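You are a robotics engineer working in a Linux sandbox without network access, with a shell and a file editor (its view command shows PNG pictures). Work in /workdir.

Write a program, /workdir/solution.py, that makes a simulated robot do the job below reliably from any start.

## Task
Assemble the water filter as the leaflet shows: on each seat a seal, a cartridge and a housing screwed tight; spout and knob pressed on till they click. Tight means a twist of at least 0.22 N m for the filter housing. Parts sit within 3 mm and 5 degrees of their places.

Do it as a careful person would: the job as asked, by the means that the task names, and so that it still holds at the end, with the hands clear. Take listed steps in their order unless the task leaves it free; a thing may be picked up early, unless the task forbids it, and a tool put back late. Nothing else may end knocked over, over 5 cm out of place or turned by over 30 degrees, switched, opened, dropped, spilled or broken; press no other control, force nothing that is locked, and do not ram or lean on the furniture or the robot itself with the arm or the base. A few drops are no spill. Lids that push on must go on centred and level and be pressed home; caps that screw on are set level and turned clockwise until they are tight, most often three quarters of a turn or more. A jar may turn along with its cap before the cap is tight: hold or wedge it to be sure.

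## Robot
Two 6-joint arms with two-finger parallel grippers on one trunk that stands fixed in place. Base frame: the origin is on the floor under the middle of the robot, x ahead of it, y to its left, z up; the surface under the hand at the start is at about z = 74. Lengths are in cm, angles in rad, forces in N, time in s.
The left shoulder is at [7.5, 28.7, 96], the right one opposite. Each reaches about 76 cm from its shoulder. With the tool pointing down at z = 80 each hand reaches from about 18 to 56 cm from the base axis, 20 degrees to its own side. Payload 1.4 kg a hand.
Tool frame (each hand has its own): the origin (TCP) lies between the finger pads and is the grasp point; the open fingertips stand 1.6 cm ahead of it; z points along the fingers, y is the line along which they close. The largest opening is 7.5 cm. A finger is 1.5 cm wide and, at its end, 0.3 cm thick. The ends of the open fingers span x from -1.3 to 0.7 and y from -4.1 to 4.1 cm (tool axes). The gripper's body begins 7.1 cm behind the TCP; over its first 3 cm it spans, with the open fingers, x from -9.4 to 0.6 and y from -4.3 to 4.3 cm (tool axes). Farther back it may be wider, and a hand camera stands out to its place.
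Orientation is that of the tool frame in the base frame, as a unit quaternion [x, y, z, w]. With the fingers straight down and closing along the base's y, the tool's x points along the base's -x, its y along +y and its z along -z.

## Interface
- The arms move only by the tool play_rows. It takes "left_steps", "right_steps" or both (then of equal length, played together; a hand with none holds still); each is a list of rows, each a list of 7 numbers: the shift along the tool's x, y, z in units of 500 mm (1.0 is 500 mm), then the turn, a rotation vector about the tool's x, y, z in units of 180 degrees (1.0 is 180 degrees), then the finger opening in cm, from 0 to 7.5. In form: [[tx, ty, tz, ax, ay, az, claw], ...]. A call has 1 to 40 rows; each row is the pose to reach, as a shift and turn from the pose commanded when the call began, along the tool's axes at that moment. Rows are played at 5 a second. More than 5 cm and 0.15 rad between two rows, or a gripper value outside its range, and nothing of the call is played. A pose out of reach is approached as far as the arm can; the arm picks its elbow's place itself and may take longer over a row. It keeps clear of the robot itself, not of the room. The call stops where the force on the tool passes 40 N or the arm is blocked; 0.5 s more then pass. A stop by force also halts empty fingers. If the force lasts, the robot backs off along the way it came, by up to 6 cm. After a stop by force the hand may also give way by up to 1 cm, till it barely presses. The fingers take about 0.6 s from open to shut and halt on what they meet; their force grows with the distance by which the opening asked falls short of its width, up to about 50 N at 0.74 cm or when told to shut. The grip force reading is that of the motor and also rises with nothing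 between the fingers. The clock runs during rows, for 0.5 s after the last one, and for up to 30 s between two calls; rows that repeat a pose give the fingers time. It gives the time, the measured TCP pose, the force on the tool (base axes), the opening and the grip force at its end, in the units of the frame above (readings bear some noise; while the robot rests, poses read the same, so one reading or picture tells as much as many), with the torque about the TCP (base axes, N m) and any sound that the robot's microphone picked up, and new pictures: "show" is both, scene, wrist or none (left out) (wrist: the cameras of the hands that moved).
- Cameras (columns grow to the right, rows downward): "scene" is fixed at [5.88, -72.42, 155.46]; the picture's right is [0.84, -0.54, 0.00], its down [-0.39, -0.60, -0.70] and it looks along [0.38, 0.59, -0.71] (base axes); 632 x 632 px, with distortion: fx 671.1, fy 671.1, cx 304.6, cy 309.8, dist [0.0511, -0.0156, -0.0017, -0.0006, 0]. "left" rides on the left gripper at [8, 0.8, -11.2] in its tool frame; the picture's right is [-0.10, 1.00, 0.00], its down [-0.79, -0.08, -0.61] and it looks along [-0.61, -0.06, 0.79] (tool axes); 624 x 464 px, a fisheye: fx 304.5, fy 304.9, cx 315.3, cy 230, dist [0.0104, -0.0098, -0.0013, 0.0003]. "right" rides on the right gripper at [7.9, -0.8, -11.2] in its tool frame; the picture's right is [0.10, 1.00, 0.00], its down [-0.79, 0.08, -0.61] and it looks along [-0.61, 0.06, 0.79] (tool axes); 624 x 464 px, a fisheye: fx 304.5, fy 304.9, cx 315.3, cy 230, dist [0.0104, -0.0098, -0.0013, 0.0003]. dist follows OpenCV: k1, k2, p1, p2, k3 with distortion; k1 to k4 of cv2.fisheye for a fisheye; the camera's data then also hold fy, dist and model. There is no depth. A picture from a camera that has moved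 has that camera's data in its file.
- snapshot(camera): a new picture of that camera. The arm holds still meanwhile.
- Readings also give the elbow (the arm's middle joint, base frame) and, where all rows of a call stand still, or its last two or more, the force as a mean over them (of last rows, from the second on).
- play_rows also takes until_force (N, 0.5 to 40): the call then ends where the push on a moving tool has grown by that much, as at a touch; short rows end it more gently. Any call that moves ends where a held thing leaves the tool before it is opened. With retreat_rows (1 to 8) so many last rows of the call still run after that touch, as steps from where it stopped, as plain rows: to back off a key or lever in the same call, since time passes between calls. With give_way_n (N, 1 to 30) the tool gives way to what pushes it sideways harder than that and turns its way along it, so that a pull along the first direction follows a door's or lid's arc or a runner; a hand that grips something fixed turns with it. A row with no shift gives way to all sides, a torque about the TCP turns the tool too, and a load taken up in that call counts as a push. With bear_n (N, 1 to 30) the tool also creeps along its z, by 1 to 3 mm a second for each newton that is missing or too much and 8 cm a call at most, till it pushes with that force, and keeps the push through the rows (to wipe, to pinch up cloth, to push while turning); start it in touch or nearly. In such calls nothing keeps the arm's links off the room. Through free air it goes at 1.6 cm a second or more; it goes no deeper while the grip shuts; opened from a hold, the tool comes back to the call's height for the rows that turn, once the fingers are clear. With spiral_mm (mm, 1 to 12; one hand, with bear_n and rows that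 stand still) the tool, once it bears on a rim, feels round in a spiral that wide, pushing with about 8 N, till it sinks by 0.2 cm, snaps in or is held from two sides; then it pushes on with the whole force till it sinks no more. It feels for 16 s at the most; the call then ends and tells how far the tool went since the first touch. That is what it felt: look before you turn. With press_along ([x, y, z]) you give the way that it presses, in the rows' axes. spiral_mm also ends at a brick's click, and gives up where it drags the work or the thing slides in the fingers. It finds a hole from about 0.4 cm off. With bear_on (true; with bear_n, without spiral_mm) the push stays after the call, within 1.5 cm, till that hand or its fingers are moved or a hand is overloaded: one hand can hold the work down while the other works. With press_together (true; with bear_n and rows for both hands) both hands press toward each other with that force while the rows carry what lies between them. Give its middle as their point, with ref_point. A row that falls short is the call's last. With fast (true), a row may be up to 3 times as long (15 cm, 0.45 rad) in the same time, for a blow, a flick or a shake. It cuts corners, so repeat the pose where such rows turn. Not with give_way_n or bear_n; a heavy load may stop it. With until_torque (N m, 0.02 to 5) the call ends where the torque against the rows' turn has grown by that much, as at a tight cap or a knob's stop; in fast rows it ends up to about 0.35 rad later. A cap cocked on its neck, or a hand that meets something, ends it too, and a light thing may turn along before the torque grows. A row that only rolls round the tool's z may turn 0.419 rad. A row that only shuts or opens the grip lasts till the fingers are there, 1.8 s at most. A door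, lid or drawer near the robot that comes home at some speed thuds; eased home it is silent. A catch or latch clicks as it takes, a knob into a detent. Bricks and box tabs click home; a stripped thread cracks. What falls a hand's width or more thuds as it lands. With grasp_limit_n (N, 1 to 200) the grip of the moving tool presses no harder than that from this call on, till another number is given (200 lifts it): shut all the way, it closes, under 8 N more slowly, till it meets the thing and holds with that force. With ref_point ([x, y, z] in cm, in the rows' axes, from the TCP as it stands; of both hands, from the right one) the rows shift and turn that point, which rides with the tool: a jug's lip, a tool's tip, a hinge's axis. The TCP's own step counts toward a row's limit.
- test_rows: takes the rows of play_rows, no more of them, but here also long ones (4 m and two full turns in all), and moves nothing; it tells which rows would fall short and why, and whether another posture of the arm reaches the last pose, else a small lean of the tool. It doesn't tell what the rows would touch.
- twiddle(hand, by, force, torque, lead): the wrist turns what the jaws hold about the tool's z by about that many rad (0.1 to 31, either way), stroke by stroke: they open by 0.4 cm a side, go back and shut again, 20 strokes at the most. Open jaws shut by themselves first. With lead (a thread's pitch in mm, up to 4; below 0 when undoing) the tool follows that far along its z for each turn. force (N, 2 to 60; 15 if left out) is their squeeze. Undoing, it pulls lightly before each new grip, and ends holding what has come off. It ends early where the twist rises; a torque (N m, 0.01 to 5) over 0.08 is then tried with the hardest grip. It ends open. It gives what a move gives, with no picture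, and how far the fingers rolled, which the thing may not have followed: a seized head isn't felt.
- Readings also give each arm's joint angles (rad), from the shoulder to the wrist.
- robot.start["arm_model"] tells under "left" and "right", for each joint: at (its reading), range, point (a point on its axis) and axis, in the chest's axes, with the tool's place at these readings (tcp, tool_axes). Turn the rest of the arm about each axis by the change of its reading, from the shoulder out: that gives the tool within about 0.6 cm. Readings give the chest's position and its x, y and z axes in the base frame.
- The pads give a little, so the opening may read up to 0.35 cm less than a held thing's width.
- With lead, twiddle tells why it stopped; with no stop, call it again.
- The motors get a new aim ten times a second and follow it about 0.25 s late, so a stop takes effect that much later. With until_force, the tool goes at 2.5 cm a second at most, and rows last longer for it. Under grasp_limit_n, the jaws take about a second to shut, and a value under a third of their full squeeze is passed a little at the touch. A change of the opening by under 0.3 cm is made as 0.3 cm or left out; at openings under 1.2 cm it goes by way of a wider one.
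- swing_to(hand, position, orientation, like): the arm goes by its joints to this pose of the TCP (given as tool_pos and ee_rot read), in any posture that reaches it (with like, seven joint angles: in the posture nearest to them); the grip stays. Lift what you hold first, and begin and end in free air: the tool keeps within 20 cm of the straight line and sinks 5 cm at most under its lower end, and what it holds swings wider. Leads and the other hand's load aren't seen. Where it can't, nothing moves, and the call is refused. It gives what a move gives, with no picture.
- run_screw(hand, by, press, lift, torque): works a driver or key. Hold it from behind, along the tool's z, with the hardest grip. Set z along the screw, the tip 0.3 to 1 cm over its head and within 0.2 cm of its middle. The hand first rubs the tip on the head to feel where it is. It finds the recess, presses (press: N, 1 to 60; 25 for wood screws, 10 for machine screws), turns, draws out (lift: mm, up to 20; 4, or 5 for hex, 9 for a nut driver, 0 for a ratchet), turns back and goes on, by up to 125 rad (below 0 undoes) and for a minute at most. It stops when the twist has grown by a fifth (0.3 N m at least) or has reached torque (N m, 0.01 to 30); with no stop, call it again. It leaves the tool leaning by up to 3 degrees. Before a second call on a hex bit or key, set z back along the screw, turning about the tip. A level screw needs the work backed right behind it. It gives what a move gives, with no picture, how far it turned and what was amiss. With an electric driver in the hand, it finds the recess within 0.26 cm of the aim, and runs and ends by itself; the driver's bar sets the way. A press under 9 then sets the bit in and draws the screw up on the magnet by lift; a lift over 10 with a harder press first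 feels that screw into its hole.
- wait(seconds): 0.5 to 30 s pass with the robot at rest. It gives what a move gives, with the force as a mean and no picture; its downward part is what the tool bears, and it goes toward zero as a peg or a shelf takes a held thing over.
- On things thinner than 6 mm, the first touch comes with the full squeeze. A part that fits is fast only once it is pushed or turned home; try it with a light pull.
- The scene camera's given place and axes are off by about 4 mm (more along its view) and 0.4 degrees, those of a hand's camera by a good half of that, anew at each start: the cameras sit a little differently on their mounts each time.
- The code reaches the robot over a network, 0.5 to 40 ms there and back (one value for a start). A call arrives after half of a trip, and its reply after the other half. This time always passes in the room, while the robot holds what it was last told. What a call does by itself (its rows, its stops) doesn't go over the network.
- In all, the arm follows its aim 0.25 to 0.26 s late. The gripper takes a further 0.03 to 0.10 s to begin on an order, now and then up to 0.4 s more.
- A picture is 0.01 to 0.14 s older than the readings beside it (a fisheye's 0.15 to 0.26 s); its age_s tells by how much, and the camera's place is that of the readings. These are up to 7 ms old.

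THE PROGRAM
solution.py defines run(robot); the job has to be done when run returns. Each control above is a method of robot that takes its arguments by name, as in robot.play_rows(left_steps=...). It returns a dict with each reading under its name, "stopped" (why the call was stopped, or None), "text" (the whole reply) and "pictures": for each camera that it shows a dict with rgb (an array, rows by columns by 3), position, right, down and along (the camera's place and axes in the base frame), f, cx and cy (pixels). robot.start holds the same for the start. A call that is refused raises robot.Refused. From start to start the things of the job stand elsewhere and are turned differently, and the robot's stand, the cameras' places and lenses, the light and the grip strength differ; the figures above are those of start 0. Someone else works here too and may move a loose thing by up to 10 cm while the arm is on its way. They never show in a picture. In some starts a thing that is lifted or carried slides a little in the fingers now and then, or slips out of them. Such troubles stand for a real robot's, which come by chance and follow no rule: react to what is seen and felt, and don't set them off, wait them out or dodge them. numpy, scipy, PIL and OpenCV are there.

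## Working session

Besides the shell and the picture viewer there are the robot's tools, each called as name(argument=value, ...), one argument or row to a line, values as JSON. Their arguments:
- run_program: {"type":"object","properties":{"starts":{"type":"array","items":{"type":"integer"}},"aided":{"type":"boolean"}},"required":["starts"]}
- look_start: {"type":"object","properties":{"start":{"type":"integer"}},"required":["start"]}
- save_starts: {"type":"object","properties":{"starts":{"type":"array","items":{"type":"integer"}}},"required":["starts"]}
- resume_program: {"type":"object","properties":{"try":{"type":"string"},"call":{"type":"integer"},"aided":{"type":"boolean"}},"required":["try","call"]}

Start 0 reads:
time: 0.0
left_tool_pos: [26.4, 8.41, 99.48]
left_ee_rot: [0.007, 1.0, -0.004, 0.012]
left_contact_force: [0.2, -0.5, 0.4]
left_ft_torque: [0.0, 0.0, 0.01]
left_opening: 7.5
left_grip_force: 0.1
left_joint angles: [0.723, 0.199, 0.0, 1.545, 1.375, 1.583, 0.71]
left_elbow: [11.4, 25.21, 121.88]
right_tool_pos: [28.51, -17.38, 100.77]
right_ee_rot: [0.0, 1.0, 0.003, -0.001]
right_contact_force: [0.2, -1.0, 0.2]
right_ft_torque: [0.02, 0.02, -0.05]
right_opening: 7.5
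right_grip_force: 0.1
right_joint angles: [0.436, 0.099, 0.0, 1.611, 1.431, 1.566, 0.436]
right_elbow: [10.18, -28.01, 122.29]
chest position: [0.01, 0.01, 95.99]
chest axes: [[1.0, -0.0002, 0.0], [0.0002, 1.0, 0.0], [0.0, 0.0, 1.0]]
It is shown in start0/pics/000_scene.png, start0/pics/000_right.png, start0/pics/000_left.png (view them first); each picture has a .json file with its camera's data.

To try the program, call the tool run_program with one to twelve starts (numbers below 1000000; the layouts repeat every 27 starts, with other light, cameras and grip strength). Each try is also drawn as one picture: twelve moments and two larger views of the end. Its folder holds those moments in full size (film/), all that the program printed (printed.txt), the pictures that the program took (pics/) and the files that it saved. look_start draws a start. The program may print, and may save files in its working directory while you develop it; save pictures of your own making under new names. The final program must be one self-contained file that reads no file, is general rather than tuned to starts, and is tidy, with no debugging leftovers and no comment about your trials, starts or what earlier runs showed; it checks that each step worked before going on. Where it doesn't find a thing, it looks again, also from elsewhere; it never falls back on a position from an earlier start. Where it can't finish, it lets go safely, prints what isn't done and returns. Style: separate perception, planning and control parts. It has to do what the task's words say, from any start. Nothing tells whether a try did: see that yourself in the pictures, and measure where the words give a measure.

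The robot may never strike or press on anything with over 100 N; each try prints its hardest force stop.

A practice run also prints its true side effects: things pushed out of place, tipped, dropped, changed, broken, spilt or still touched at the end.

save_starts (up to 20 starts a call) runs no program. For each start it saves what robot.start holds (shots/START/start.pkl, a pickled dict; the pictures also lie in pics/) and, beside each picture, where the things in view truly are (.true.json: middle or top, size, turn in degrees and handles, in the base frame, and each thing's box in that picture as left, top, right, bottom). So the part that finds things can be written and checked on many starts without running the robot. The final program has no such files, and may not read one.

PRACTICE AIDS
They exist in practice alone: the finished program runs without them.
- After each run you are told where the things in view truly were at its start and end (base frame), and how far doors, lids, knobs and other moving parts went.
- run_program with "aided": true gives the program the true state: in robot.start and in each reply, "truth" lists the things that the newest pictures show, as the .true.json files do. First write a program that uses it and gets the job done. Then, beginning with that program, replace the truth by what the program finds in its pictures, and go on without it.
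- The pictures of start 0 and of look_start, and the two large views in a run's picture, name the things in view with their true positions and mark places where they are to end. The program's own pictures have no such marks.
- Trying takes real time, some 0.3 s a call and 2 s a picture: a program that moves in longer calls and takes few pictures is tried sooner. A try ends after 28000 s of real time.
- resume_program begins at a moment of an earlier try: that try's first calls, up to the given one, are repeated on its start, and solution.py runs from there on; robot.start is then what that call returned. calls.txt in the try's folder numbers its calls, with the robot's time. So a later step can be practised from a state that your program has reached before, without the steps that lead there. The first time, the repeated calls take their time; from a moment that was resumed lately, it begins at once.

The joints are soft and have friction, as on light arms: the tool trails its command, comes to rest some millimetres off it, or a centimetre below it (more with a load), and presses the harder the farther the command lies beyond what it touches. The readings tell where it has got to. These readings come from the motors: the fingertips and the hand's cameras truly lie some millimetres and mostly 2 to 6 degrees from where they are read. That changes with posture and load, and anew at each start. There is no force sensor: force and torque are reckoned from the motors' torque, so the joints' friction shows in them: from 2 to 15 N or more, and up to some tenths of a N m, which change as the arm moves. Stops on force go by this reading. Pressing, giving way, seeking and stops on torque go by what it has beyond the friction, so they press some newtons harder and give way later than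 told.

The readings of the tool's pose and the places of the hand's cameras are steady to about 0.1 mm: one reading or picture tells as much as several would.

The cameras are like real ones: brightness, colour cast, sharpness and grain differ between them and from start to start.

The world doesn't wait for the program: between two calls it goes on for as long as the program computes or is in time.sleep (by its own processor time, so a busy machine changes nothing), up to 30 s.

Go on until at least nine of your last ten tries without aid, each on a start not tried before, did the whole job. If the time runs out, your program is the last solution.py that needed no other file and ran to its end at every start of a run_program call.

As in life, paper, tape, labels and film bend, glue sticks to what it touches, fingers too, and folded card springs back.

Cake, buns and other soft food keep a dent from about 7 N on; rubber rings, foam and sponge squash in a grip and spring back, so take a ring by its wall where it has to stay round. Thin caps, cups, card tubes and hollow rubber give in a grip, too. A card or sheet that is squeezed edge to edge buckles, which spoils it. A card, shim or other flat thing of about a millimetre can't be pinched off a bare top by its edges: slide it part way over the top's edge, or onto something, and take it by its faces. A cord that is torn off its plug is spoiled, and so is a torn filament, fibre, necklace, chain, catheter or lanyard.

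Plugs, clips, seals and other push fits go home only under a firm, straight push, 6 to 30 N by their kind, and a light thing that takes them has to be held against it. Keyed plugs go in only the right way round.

```bash
cd /workdir; ls -laR . | head -50; nproc; free -g; python3 -V; pip list 2>/dev/null
```

```text
.:
total 16
drwxr-xr-x  4 agent agent 4096 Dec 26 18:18 .
drwxr-xr-x 22 root  root  4096 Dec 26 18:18 ..
drwxr-xr-x  2 agent agent 4096 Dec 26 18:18 pics
drwxr-xr-x  3 agent agent 4096 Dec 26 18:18 start0

./pics:
total 8
drwxr-xr-x 2 agent agent 4096 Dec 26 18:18 .
drwxr-xr-x 4 agent agent 4096 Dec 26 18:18 ..

./start0:
total 12
drwxr-xr-x 3 agent agent 4096 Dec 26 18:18 .
drwxr-xr-x 4 agent agent 4096 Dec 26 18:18 ..
drwxr-xr-x 2 agent agent 4096 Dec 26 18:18 pics

./start0/pics:
total 1468
drwxr-xr-x 2 agent agent   4096 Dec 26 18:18 .
drwxr-xr-x 3 agent agent   4096 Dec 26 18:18 ..
-rw-r--r-- 1 agent agent    272 Jan  1  1970 000_left.json
-rw-r--r-- 1 agent agent 429154 Jan  1  1970 000_left.png
-rw-r--r-- 1 agent agent    272 Jan  1  1970 000_right.json
-rw-r--r-- 1 agent agent 417479 Jan  1  1970 000_right.png
-rw-r--r-- 1 agent agent    275 Jan  1  1970 000_scene.json
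-rw-r--r-- 1 agent agent 631652 Jan  1  1970 000_scene.png
2
               total        used        free      shared  buff/cache   available
Mem:               3           0           3           0           0           3
Swap:              0           0           0
Python 3.13.15
```

View /workdir/start0/pics/000_scene.png

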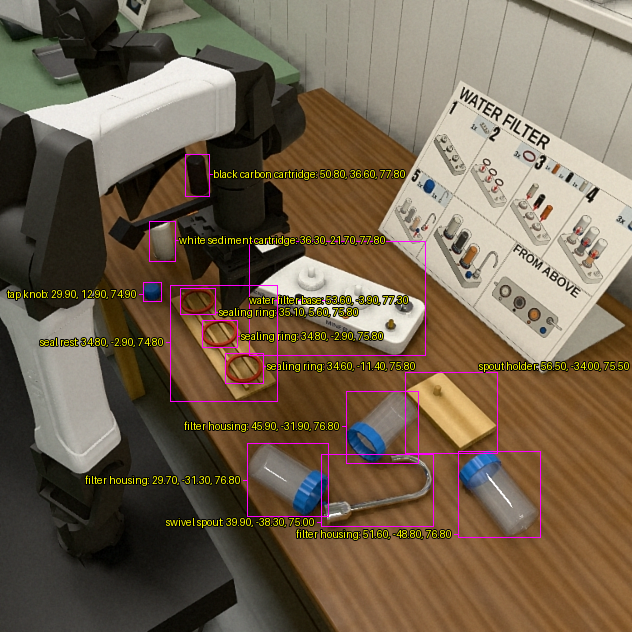

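View /workdir/start0/pics/000_right.png

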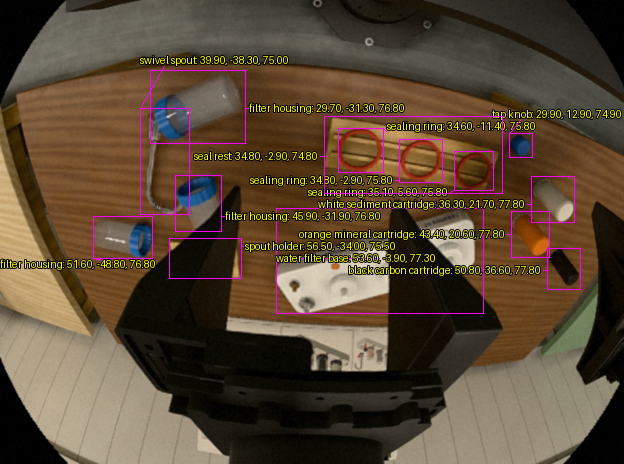

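View /workdir/start0/pics/000_left.png

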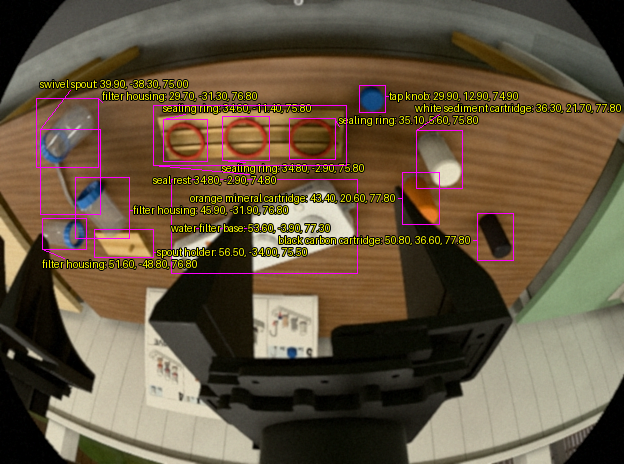

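save_starts(
  starts=[0,1,2,3,4,5,6,7,8,9,10,11,12,13,14,15,16,17,18,19],
)

```text
shots/0: start.pkl, pics/000_scene.true.json, pics/000_right.true.json, pics/000_left.true.json
shots/1: start.pkl, pics/000_scene.true.json, pics/000_right.true.json, pics/000_left.true.json
shots/2: start.pkl, pics/000_scene.true.json, pics/000_right.true.json, pics/000_left.true.json
shots/3: start.pkl, pics/000_scene.true.json, pics/000_right.true.json, pics/000_left.true.json
shots/4: start.pkl, pics/000_scene.true.json, pics/000_right.true.json, pics/000_left.true.json
shots/5: start.pkl, pics/000_scene.true.json, pics/000_right.true.json, pics/000_left.true.json
shots/6: start.pkl, pics/000_scene.true.json, pics/000_right.true.json, pics/000_left.true.json
shots/7: start.pkl, pics/000_scene.true.json, pics/000_right.true.json, pics/000_left.true.json
shots/8: start.pkl, pics/000_scene.true.json, pics/000_right.true.json, pics/000_left.true.json
shots/9: start.pkl, pics/000_scene.true.json, pics/000_right.true.json, pics/000_left.true.json
shots/10: start.pkl, pics/000_scene.true.json, pics/000_right.true.json, pics/000_left.true.json
shots/11: start.pkl, pics/000_scene.true.json, pics/000_right.true.json, pics/000_left.true.json
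shots/12: start.pkl, pics/000_scene.true.json, pics/000_right.true.json, pics/000_left.true.json
shots/13: start.pkl, pics/000_scene.true.json, pics/000_right.true.json, pics/000_left.true.json
shots/14: start.pkl, pics/000_scene.true.json, pics/000_right.true.json, pics/000_left.true.json
shots/15: start.pkl, pics/000_scene.true.json, pics/000_right.true.json, pics/000_left.true.json
shots/16: start.pkl, pics/000_scene.true.json, pics/000_right.true.json, pics/000_left.true.json
shots/17: start.pkl, pics/000_scene.true.json, pics/000_right.true.json, pics/000_left.true.json
shots/18: start.pkl, pics/000_scene.true.json, pics/000_right.true.json, pics/000_left.true.json
shots/19: start.pkl, pics/000_scene.true.json, pics/000_right.true.json, pics/000_left.true.json
```

```bash
cd /workdir; cat start0/pics/*.json; python3 -c "
import numpy, scipy, cv2, PIL
print(numpy.__version__, scipy.__version__, cv2.__version__, PIL.__version__)
import pkgutil
print([m.name for m in pkgutil.iter_modules() if not m.name.startswith('_')][:400])"; which gcc g++ cc clang
```

```text
{"position": [18.2, 9.38, 110.5], "right": [0.1111, 0.9938, -0.0037], "down": [0.7706, -0.0838, 0.6318], "along": [0.6276, -0.0731, -0.7751], "f": 304.5, "cx": 315.3, "cy": 230.0, "fy": 304.9, "dist": [0.0104, -0.0098, -0.0013, 0.0003], "model": "fisheye", "age_s": 0.241}{"position": [20.54, -18.21, 111.9], "right": [-0.0967, 0.9953, 0.0053], "down": [0.7883, 0.0734, 0.611], "along": [0.6077, 0.0632, -0.7916], "f": 304.5, "cx": 315.3, "cy": 230.0, "fy": 304.9, "dist": [0.0104, -0.0098, -0.0013, 0.0003], "model": "fisheye", "age_s": 0.199}{"position": [5.88, -72.42, 155.46], "right": [0.8394, -0.5435, 0.0], "down": [-0.3859, -0.5961, -0.7041], "along": [0.3826, 0.591, -0.7101], "f": 671.1, "cx": 304.6, "cy":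 309.8, "fy": 671.1, "dist": [0.0511, -0.0156, -0.0017, -0.0006, 0], "model": "radial", "age_s": 0.084}2.3.5 1.16.1 4.12.0 12.3.0
['cv2', 'robot_link', 'abc', 'antigravity', 'argparse', 'ast', 'asyncio', 'base64', 'bdb', 'bisect', 'bz2', 'cProfile', 'calendar', 'cmd', 'code', 'codecs', 'codeop', 'collections', 'colorsys', 'compileall', 'concurrent', 'configparser', 'contextlib', 'contextvars', 'copy', 'copyreg', 'csv', 'ctypes', 'curses', 'dataclasses', 'datetime', 'dbm', 'decimal', 'difflib', 'dis', 'doctest', 'email', 'encodings', 'ensurepip', 'enum', 'filecmp', 'fileinput', 'fnmatch', 'fractions', 'ftplib', 'functools', 'genericpath', 'getopt', 'getpass', 'gettext', 'glob', 'graphlib', 'gzip', 'hashlib', 'heapq', 'hmac', 'html', 'http', 'idlelib', 'imaplib', 'importlib', 'inspect', 'io', 'ipaddress', 'json', 'keyword', 'linecache', 'locale', 'logging', 'lzma', 'mailbox', 'mimetypes', 'modulefinder', 'multiprocessing', 'netrc', 'ntpath', 'nturl2path', 'numbers', 'opcode', 'operator', 'optparse', 'os', 'pathlib', 'pdb', 'pickle', 'pickletools', 'pkgutil', 'platform', 'plistlib', 'poplib', 'posixpath', 'pprint', 'profile', 'pstats', 'pty', 'py_compile', 'pyclbr', 'pydoc', 'pydoc_data', 'queue', 'quopri', 'random', 're', 'reprlib', 'rlcompleter', 'runpy', 'sched', 'secrets', 'selectors', 'shelve', 'shlex', 'shutil', 'signal', 'site', 'smtplib', 'socket', 'socketserver', 'sqlite3', 'sre_compile', 'sre_constants', 'sre_parse', 'ssl', 'stat', 'statistics', 'string', 'stringprep', 'struct', 'subprocess', 'symtable', 'sysconfig', 'tabnanny', 'tarfile', 'tempfile', 'test', 'textwrap', 'this', 'threading', 'timeit', 'tkinter', 'token', 'tokenize', 'tomllib', 'trace', 'traceback', 'tracemalloc', 'tty', 'turtle', 'turtledemo', 'types', 'typing', 'unittest', 'urllib', 'uuid', 'venv',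 'warnings', 'wave', 'weakref', 'webbrowser', 'wsgiref', 'xml', 'xmlrpc', 'zipapp', 'zipfile', 'zipimport', 'zoneinfo', 'array', 'binascii', 'cmath', 'fcntl', 'grp', 'math', 'mmap', 'pyexpat', 'readline', 'resource', 'select', 'syslog', 'termios', 'unicodedata', 'xxlimited', 'xxlimited_35', 'xxsubtype', 'zlib', 'OpenGL', 'PIL', 'absl', 'etils', 'fsspec', 'glfw', 'importlib_resources', 'mujoco', 'numpy', 'scipy', 'typing_extensions', 'zipp']which: no gcc in (/usr/local/sbin:/usr/local/bin:/usr/sbin:/usr/bin:/sbin:/bin)
which: no g++ in (/usr/local/sbin:/usr/local/bin:/usr/sbin:/usr/bin:/sbin:/bin)
which: no cc in (/usr/local/sbin:/usr/local/bin:/usr/sbin:/usr/bin:/sbin:/bin)
which: no clang in (/usr/local/sbin:/usr/local/bin:/usr/sbin:/usr/bin:/sbin:/bin)
```

save_starts(
  starts=[20,21,22,23,24,25,26,27,28,29,30,31,32,33,34,35,36,37,38,39],
)

```text
shots/20: start.pkl, pics/000_scene.true.json, pics/000_right.true.json, pics/000_left.true.json
shots/21: start.pkl, pics/000_scene.true.json, pics/000_right.true.json, pics/000_left.true.json
shots/22: start.pkl, pics/000_scene.true.json, pics/000_right.true.json, pics/000_left.true.json
shots/23: start.pkl, pics/000_scene.true.json, pics/000_right.true.json, pics/000_left.true.json
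shots/24: start.pkl, pics/000_scene.true.json, pics/000_right.true.json, pics/000_left.true.json
shots/25: start.pkl, pics/000_scene.true.json, pics/000_right.true.json, pics/000_left.true.json
shots/26: start.pkl, pics/000_scene.true.json, pics/000_right.true.json, pics/000_left.true.json
shots/27: start.pkl, pics/000_scene.true.json, pics/000_right.true.json, pics/000_left.true.json
shots/28: start.pkl, pics/000_scene.true.json, pics/000_right.true.json, pics/000_left.true.json
shots/29: start.pkl, pics/000_scene.true.json, pics/000_right.true.json, pics/000_left.true.json
shots/30: start.pkl, pics/000_scene.true.json, pics/000_right.true.json, pics/000_left.true.json
shots/31: start.pkl, pics/000_scene.true.json, pics/000_right.true.json, pics/000_left.true.json
shots/32: start.pkl, pics/000_scene.true.json, pics/000_right.true.json, pics/000_left.true.json
shots/33: start.pkl, pics/000_scene.true.json, pics/000_right.true.json, pics/000_left.true.json
shots/34: start.pkl, pics/000_scene.true.json, pics/000_right.true.json, pics/000_left.true.json
shots/35: start.pkl, pics/000_scene.true.json, pics/000_right.true.json, pics/000_left.true.json
shots/36: start.pkl, pics/000_scene.true.json, pics/000_right.true.json, pics/000_left.true.json
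shots/37: start.pkl, pics/000_scene.true.json, pics/000_right.true.json, pics/000_left.true.json
shots/38: start.pkl, pics/000_scene.true.json, pics/000_right.true.json, pics/000_left.true.json
shots/39: start.pkl, pics/000_scene.true.json, pics/000_right.true.json, pics/000_left.true.json
```

```bash
cd /workdir; ls shots/0 shots/0/pics; python3 -c "
import pickle,numpy as np
d=pickle.load(open('shots/0/start.pkl','rb'))
def show(d,ind=0):
    for k,v in d.items():
        if isinstance(v,dict): print(' '*ind,k); show(v,ind+2)
        elif isinstance(v,np.ndarray) and v.size>20: print(' '*ind,k,v.shape,v.dtype)
        else: print(' '*ind,k,repr(v))
show(d)
"; cat shots/0/pics/000_scene.true.json; echo; cat shots/0/pics/000_left.true.json
```

```text
shots/0:
pics
start.pkl

shots/0/pics:
000_left.json
000_left.png
000_left.true.json
000_right.json
000_right.png
000_right.true.json
000_scene.json
000_scene.png
000_scene.true.json
 stopped None
 text 'time: 0.0\nleft_tool_pos: [26.4, 8.41, 99.48]\nleft_ee_rot: [0.007, 1.0, -0.004, 0.012]\nleft_contact_force: [0.2, -0.5, 0.4]\nleft_ft_torque: [0.0, 0.0, 0.01]\nleft_opening: 7.5\nleft_grip_force: 0.1\nleft_joint angles: [0.723, 0.199, 0.0, 1.545, 1.375, 1.583, 0.71]\nleft_elbow: [11.4, 25.21, 121.88]\nright_tool_pos: [28.51, -17.38, 100.77]\nright_ee_rot: [0.0, 1.0, 0.003, -0.001]\nright_contact_force: [0.2, -1.0, 0.2]\nright_ft_torque: [0.02, 0.02, -0.05]\nright_opening: 7.5\nright_grip_force: 0.1\nright_joint angles: [0.436, 0.099, 0.0, 1.611, 1.431, 1.566, 0.436]\nright_elbow: [10.18, -28.01, 122.29]\nchest position: [0.01, 0.01, 95.99]\nchest axes: [[1.0, -0.0002, 0.0], [0.0002, 1.0, 0.0], [0.0, 0.0, 1.0]]'
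 time 0.0
 left_tool_pos [26.4, 8.41, 99.48]
 left_ee_rot [0.007, 1.0, -0.004, 0.012]
 left_contact_force [0.2, -0.5, 0.4]
 left_ft_torque [0.0, 0.0, 0.01]
 left_opening 7.5
 left_grip_force 0.1
 left_joint angles [0.723, 0.199, 0.0, 1.545, 1.375, 1.583, 0.71]
 left_elbow [11.4, 25.21, 121.88]
 right_tool_pos [28.51, -17.38, 100.77]
 right_ee_rot [0.0, 1.0, 0.003, -0.001]
 right_contact_force [0.2, -1.0, 0.2]
 right_ft_torque [0.02, 0.02, -0.05]
 right_opening 7.5
 right_grip_force 0.1
 right_joint angles [0.436, 0.099, 0.0, 1.611, 1.431, 1.566, 0.436]
 right_elbow [10.18, -28.01, 122.29]
 chest position [0.01, 0.01, 95.99]
 chest axes [[1.0, -0.0002, 0.0], [0.0002, 1.0, 0.0], [0.0, 0.0, 1.0]]
 pictures
   scene
     position array([  5.88, -72.42, 155.46])
     right array([ 0.8394, -0.5435,  0.    ])
     down array([-0.3859, -0.5961, -0.7041])
     along array([ 0.3826,  0.591 , -0.7101])
     f 671.1
     cx 304.6
     cy 309.8
     fy 671.1
     dist array([ 0.0511, -0.0156, -0.0017, -0.0006,  0.    ])
     model 'radial'
     age_s 0.084
     rgb (632, 632, 3) uint8
   right
     position array([ 20.54, -18.21, 111.9 ])
     right array([-0.0967,  0.9953,  0.0053])
     down array([0.7883, 0.0734, 0.611 ])
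     along array([ 0.6077,  0.0632, -0.7916])
     f 304.5
     cx 315.3
     cy 230.0
     fy 304.9
     dist array([ 0.0104, -0.0098, -0.0013,  0.0003])
     model 'fisheye'
     age_s 0.199
     rgb (464, 624, 3) uint8
   left
     position array([ 18.2 ,   9.38, 110.5 ])
     right array([ 0.1111,  0.9938, -0.0037])
     down array([ 0.7706, -0.0838,  0.6318])
     along array([ 0.6276, -0.0731, -0.7751])
     f 304.5
     cx 315.3
     cy 230.0
     fy 304.9
     dist array([ 0.0104, -0.0098, -0.0013,  0.0003])
     model 'fisheye'
     age_s 0.241
     rgb (464, 624, 3) uint8
 arm_model
   left
     at [0.72292, 0.19844, 0.0, 1.54427, 1.37619, 1.58232, 0.70948]
     range [[-2.58309, 3.01942], [-1.53589, 2.05949], [0.0, 0.0], [0.03491, 3.05433], [-1.53589, 1.53589], [0.03491, 3.10669], [-2.05949, 2.05949]]
     point [[6.0, 30.0, -4.09], [7.5, 28.67, 0.0], [7.5, 28.67, 0.0], [11.4, 25.23, 25.88], [30.27, 8.58, 27.6], [33.36, 5.86, 20.29], [30.49, 8.45, 16.68]]
     axis [[0.0, 0.0, -1.0], [0.6616, 0.7499, 0.0], [0.0, 0.0, 0.0], [0.6616, 0.7499, 0.0], [0.6616, 0.7499, 0.0], [0.7497, -0.6614, 0.0228], [-0.0246, 0.0065, 0.9997]]
     slides [False, False, False, False, False, False, False]
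     tcp [26.41, 8.42, 3.47]
     tool_axes [[-0.9996, 0.0132, -0.0247], [0.0134, 0.9999, -0.0061], [0.0246, -0.0065, -0.9997]]
   right
     at [0.43563, 0.09983, 0.0, 1.61094, 1.43065, 1.56521, 0.43616]
     range [[-2.58309, 3.01942], [-1.53589, 2.05949], [0.0, 0.0], [0.03491, 3.05433], [-1.53589, 1.53589], [0.03491, 3.10669], [-2.05949, 2.05949]]
     point [[6.0, -30.0, -4.09], [7.81, -29.15, 0.0], [7.81, -29.15, 0.0], [10.2, -28.04, 26.27], [32.95, -17.45, 28.79], [36.53, -15.79, 21.39], [32.94, -17.43, 17.86]]
     axis [[0.0, 0.0, 1.0], [-0.4221, 0.9066, 0.0], [0.0, 0.0, 0.0], [-0.4221, 0.9066, 0.0], [-0.4221, 0.9066, 0.0], [-0.9066, -0.4221, -0.0002], [-0.0022, 0.0051, -1.0]]
     slides [False, False, False, False, False, False, False]
     tcp [28.52, -17.37, 4.77]
     tool_axes [[-1.0, 0.0004, 0.0022], [0.0004, 1.0, 0.0051], [-0.0022, 0.0051, -1.0]]
{"time_s": 0.0, "things": [{"name": "water filter base", "centre": [53.6, -3.9, 77.3], "size": [35.0, 11.0, 6.7], "yaw": -63.0, "tilt": 0, "foot_top_z": [74.0, 80.7], "box": [249, 241, 425, 355]}, {"name": "sealing ring", "centre": [35.1, 5.6, 75.8], "size": [5.7, 5.7, 0.5], "yaw": -92.0, "tilt": 0, "foot_top_z": [75.6, 76.1], "box": [180, 288, 215, 314]}, {"name": "white sediment cartridge", "centre": [36.3, 21.7, 77.8], "size": [3.8, 3.8, 7.5], "yaw": -13.0, "tilt": 0, "foot_top_z": [74.0, 81.5], "box": [149, 221, 175, 261]}, {"name": "sealing ring", "centre": [34.8, -2.9, 75.8], "size": [5.7, 5.7, 0.5], "yaw": -92.0, "tilt": 0, "foot_top_z": [75.6, 76.1], "box": [202, 320, 237, 347]}, {"name": "black carbon cartridge", "centre": [50.8, 36.6, 77.8], "size": [3.8, 3.8, 7.5], "yaw": 81.0, "tilt": 0, "foot_top_z": [74.0, 81.5], "box": [185, 154, 209, 196]}, {"name": "sealing ring", "centre": [34.6, -11.4, 75.8], "size":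 [5.7, 5.7, 0.5], "yaw": -92.0, "tilt": 0, "foot_top_z": [75.6, 76.1], "box": [225, 353, 263, 383]}, {"name": "orange mineral cartridge", "centre": [43.4, 20.6, 77.8], "size": [3.8, 3.8, 7.5], "yaw": -92.0, "tilt": 0, "foot_top_z": [74.0, 81.5]}, {"name": "filter housing", "centre": [51.6, -48.8, 76.8], "size": [5.6, 5.6, 10.0], "yaw": 174.0, "tilt": 90, "foot_top_z": [73.9, 79.7], "box": [458, 451, 540, 537]}, {"name": "filter housing", "centre": [45.9, -31.9, 76.8], "size": [5.6, 5.6, 10.0], "yaw": 14.0, "tilt": 90, "foot_top_z": [74.0, 79.6], "box": [346, 391, 418, 463]}, {"name": "filter housing", "centre": [29.7, -31.3, 76.8], "size": [5.6, 5.6, 10.0], "yaw": 111.0, "tilt": 90, "foot_top_z": [74.0, 79.6], "box": [247, 443, 328, 516]}, {"name": "swivel spout", "centre": [39.9, -38.3, 75.0], "size": [7.9, 2.9, 16.0], "yaw": 71.0, "tilt": 94, "foot_top_z": [72.9, 77.0], "box": [321, 454, 433, 526]}, {"name": "tap knob", "centre": [29.9, 12.9, 74.9], "size": [2.8, 2.8, 1.9], "yaw": 84.0, "tilt": 0, "foot_top_z": [74.0, 75.9], "box": [143, 282, 161, 301]}, {"name": "seal rest", "centre": [34.8, -2.9, 74.8], "size": [25.0, 7.0, 1.6], "yaw": -92.0, "tilt": 0, "foot_top_z": [74.0, 75.6], "box": [170, 285, 277, 401]}, {"name": "spout holder", "centre": [56.5, -34.0, 75.5], "size": [12.0, 7.0, 3.0], "yaw": -90.0, "tilt": 0, "foot_top_z": [74.0, 77.0], "box": [405, 372, 497, 453]}]}
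{"time_s": 0.0, "things": [{"name": "water filter base", "centre": [53.6, -3.9, 77.3], "size": [35.0, 11.0, 6.7], "yaw": -63.0, "tilt": 0, "foot_top_z": [74.0, 80.7], "box": [171, 179, 357, 273]}, {"name": "sealing ring", "centre": [35.1, 5.6, 75.8], "size": [5.7, 5.7, 0.5], "yaw": -92.0, "tilt": 0, "foot_top_z": [75.6, 76.1], "box": [289, 118, 335, 159]}, {"name": "white sediment cartridge", "centre": [36.3, 21.7, 77.8], "size": [3.8, 3.8, 7.5], "yaw": -13.0, "tilt": 0, "foot_top_z": [74.0, 81.5], "box": [416, 130, 462, 188]}, {"name": "sealing ring", "centre": [34.8, -2.9, 75.8], "size": [5.7, 5.7, 0.5], "yaw": -92.0, "tilt": 0, "foot_top_z": [75.6, 76.1], "box": [222, 116, 269, 160]}, {"name": "black carbon cartridge", "centre": [50.8, 36.6, 77.8], "size": [3.8, 3.8, 7.5], "yaw": 81.0, "tilt": 0, "foot_top_z": [74.0, 81.5], "box": [477, 213, 513, 260]}, {"name": "sealing ring", "centre": [34.6, -11.4, 75.8], "size": [5.7, 5.7, 0.5], "yaw": -92.0, "tilt": 0, "foot_top_z": [75.6, 76.1], "box": [163, 119, 207, 161]}, {"name": "orange mineral cartridge", "centre": [43.4, 20.6, 77.8], "size": [3.8, 3.8, 7.5], "yaw": -92.0, "tilt": 0, "foot_top_z": [74.0, 81.5], "box": [402, 172, 439, 224]}, {"name": "filter housing", "centre": [51.6, -48.8, 76.8], "size": [5.6, 5.6, 10.0], "yaw": 174.0, "tilt": 90, "foot_top_z": [73.9, 79.7], "box": [42, 218, 86, 249]}, {"name": "filter housing", "centre": [45.9, -31.9, 76.8], "size": [5.6, 5.6, 10.0], "yaw": 14.0, "tilt": 90, "foot_top_z": [74.0, 79.6], "box": [75, 177, 129, 238]}, {"name": "filter housing", "centre": [29.7, -31.3, 76.8], "size": [5.6, 5.6, 10.0], "yaw": 111.0, "tilt": 90, "foot_top_z": [74.0, 79.6], "box": [36, 98, 98, 167]}, {"name": "swivel spout", "centre": [39.9, -38.3, 75.0], "size": [7.9, 2.9, 16.0], "yaw": 71.0, "tilt":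 94, "foot_top_z": [72.9, 77.0], "box": [40, 129, 100, 214]}, {"name": "tap knob", "centre": [29.9, 12.9, 74.9], "size": [2.8, 2.8, 1.9], "yaw": 84.0, "tilt": 0, "foot_top_z": [74.0, 75.9], "box": [359, 85, 385, 112]}, {"name": "seal rest", "centre": [34.8, -2.9, 74.8], "size": [25.0, 7.0, 1.6], "yaw": -92.0, "tilt": 0, "foot_top_z": [74.0, 75.6], "box": [153, 105, 346, 165]}, {"name": "spout holder", "centre": [56.5, -34.0, 75.5], "size": [12.0, 7.0, 3.0], "yaw": -90.0, "tilt": 0, "foot_top_z": [74.0, 77.0], "box": [94, 229, 153, 257]}]}
```

```bash
cd /workdir; mkdir -p v; cat > mont.py <<'E'
import sys,cv2,numpy as np
def mont(files,out,cols,scale=1.0,labels=None):
    ims=[]
    for i,f in enumerate(files):
        im=cv2.imread(f) if isinstance(f,str) else f.copy()
        if scale!=1: im=cv2.resize(im,None,fx=scale,fy=scale,interpolation=cv2.INTER_AREA if scale<1 else cv2.INTER_CUBIC)
        l=labels[i] if labels else (f if isinstance(f,str) else str(i))
        cv2.putText(im,str(l)[-32:],(4,16),0,0.5,(0,255,255),1)
        ims.append(im)
    h=max(i.shape[0] for i in ims); w=max(i.shape[1] for i in ims)
    rows=(len(ims)+cols-1)//cols
    M=np.zeros((rows*h,cols*w,3),np.uint8)
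    for k,i in enumerate(ims):
        M[k//cols*h:k//cols*h+i.shape[0],k%cols*w:k%cols*w+i.shape[1]]=i
    cv2.imwrite(out,M)
if __name__=='__main__':
    mont(sys.argv[4:],sys.argv[1],int(sys.argv[2]),float(sys.argv[3]))
E
python3 mont.py v/a.png 3 1 shots/{1,2,3,4,5,6}/pics/000_scene.png
python3 mont.py v/b.png 3 1 shots/{7,8,9,10,11,12}/pics/000_scene.png
python3 -c "
import cv2
im=cv2.imread('shots/0/pics/000_scene.png')
cv2.imwrite('v/c.png',cv2.resize(im[70:390,370:632],None,fx=4,fy=4,interpolation=cv2.INTER_CUBIC))"
```

```text
(no output)
```

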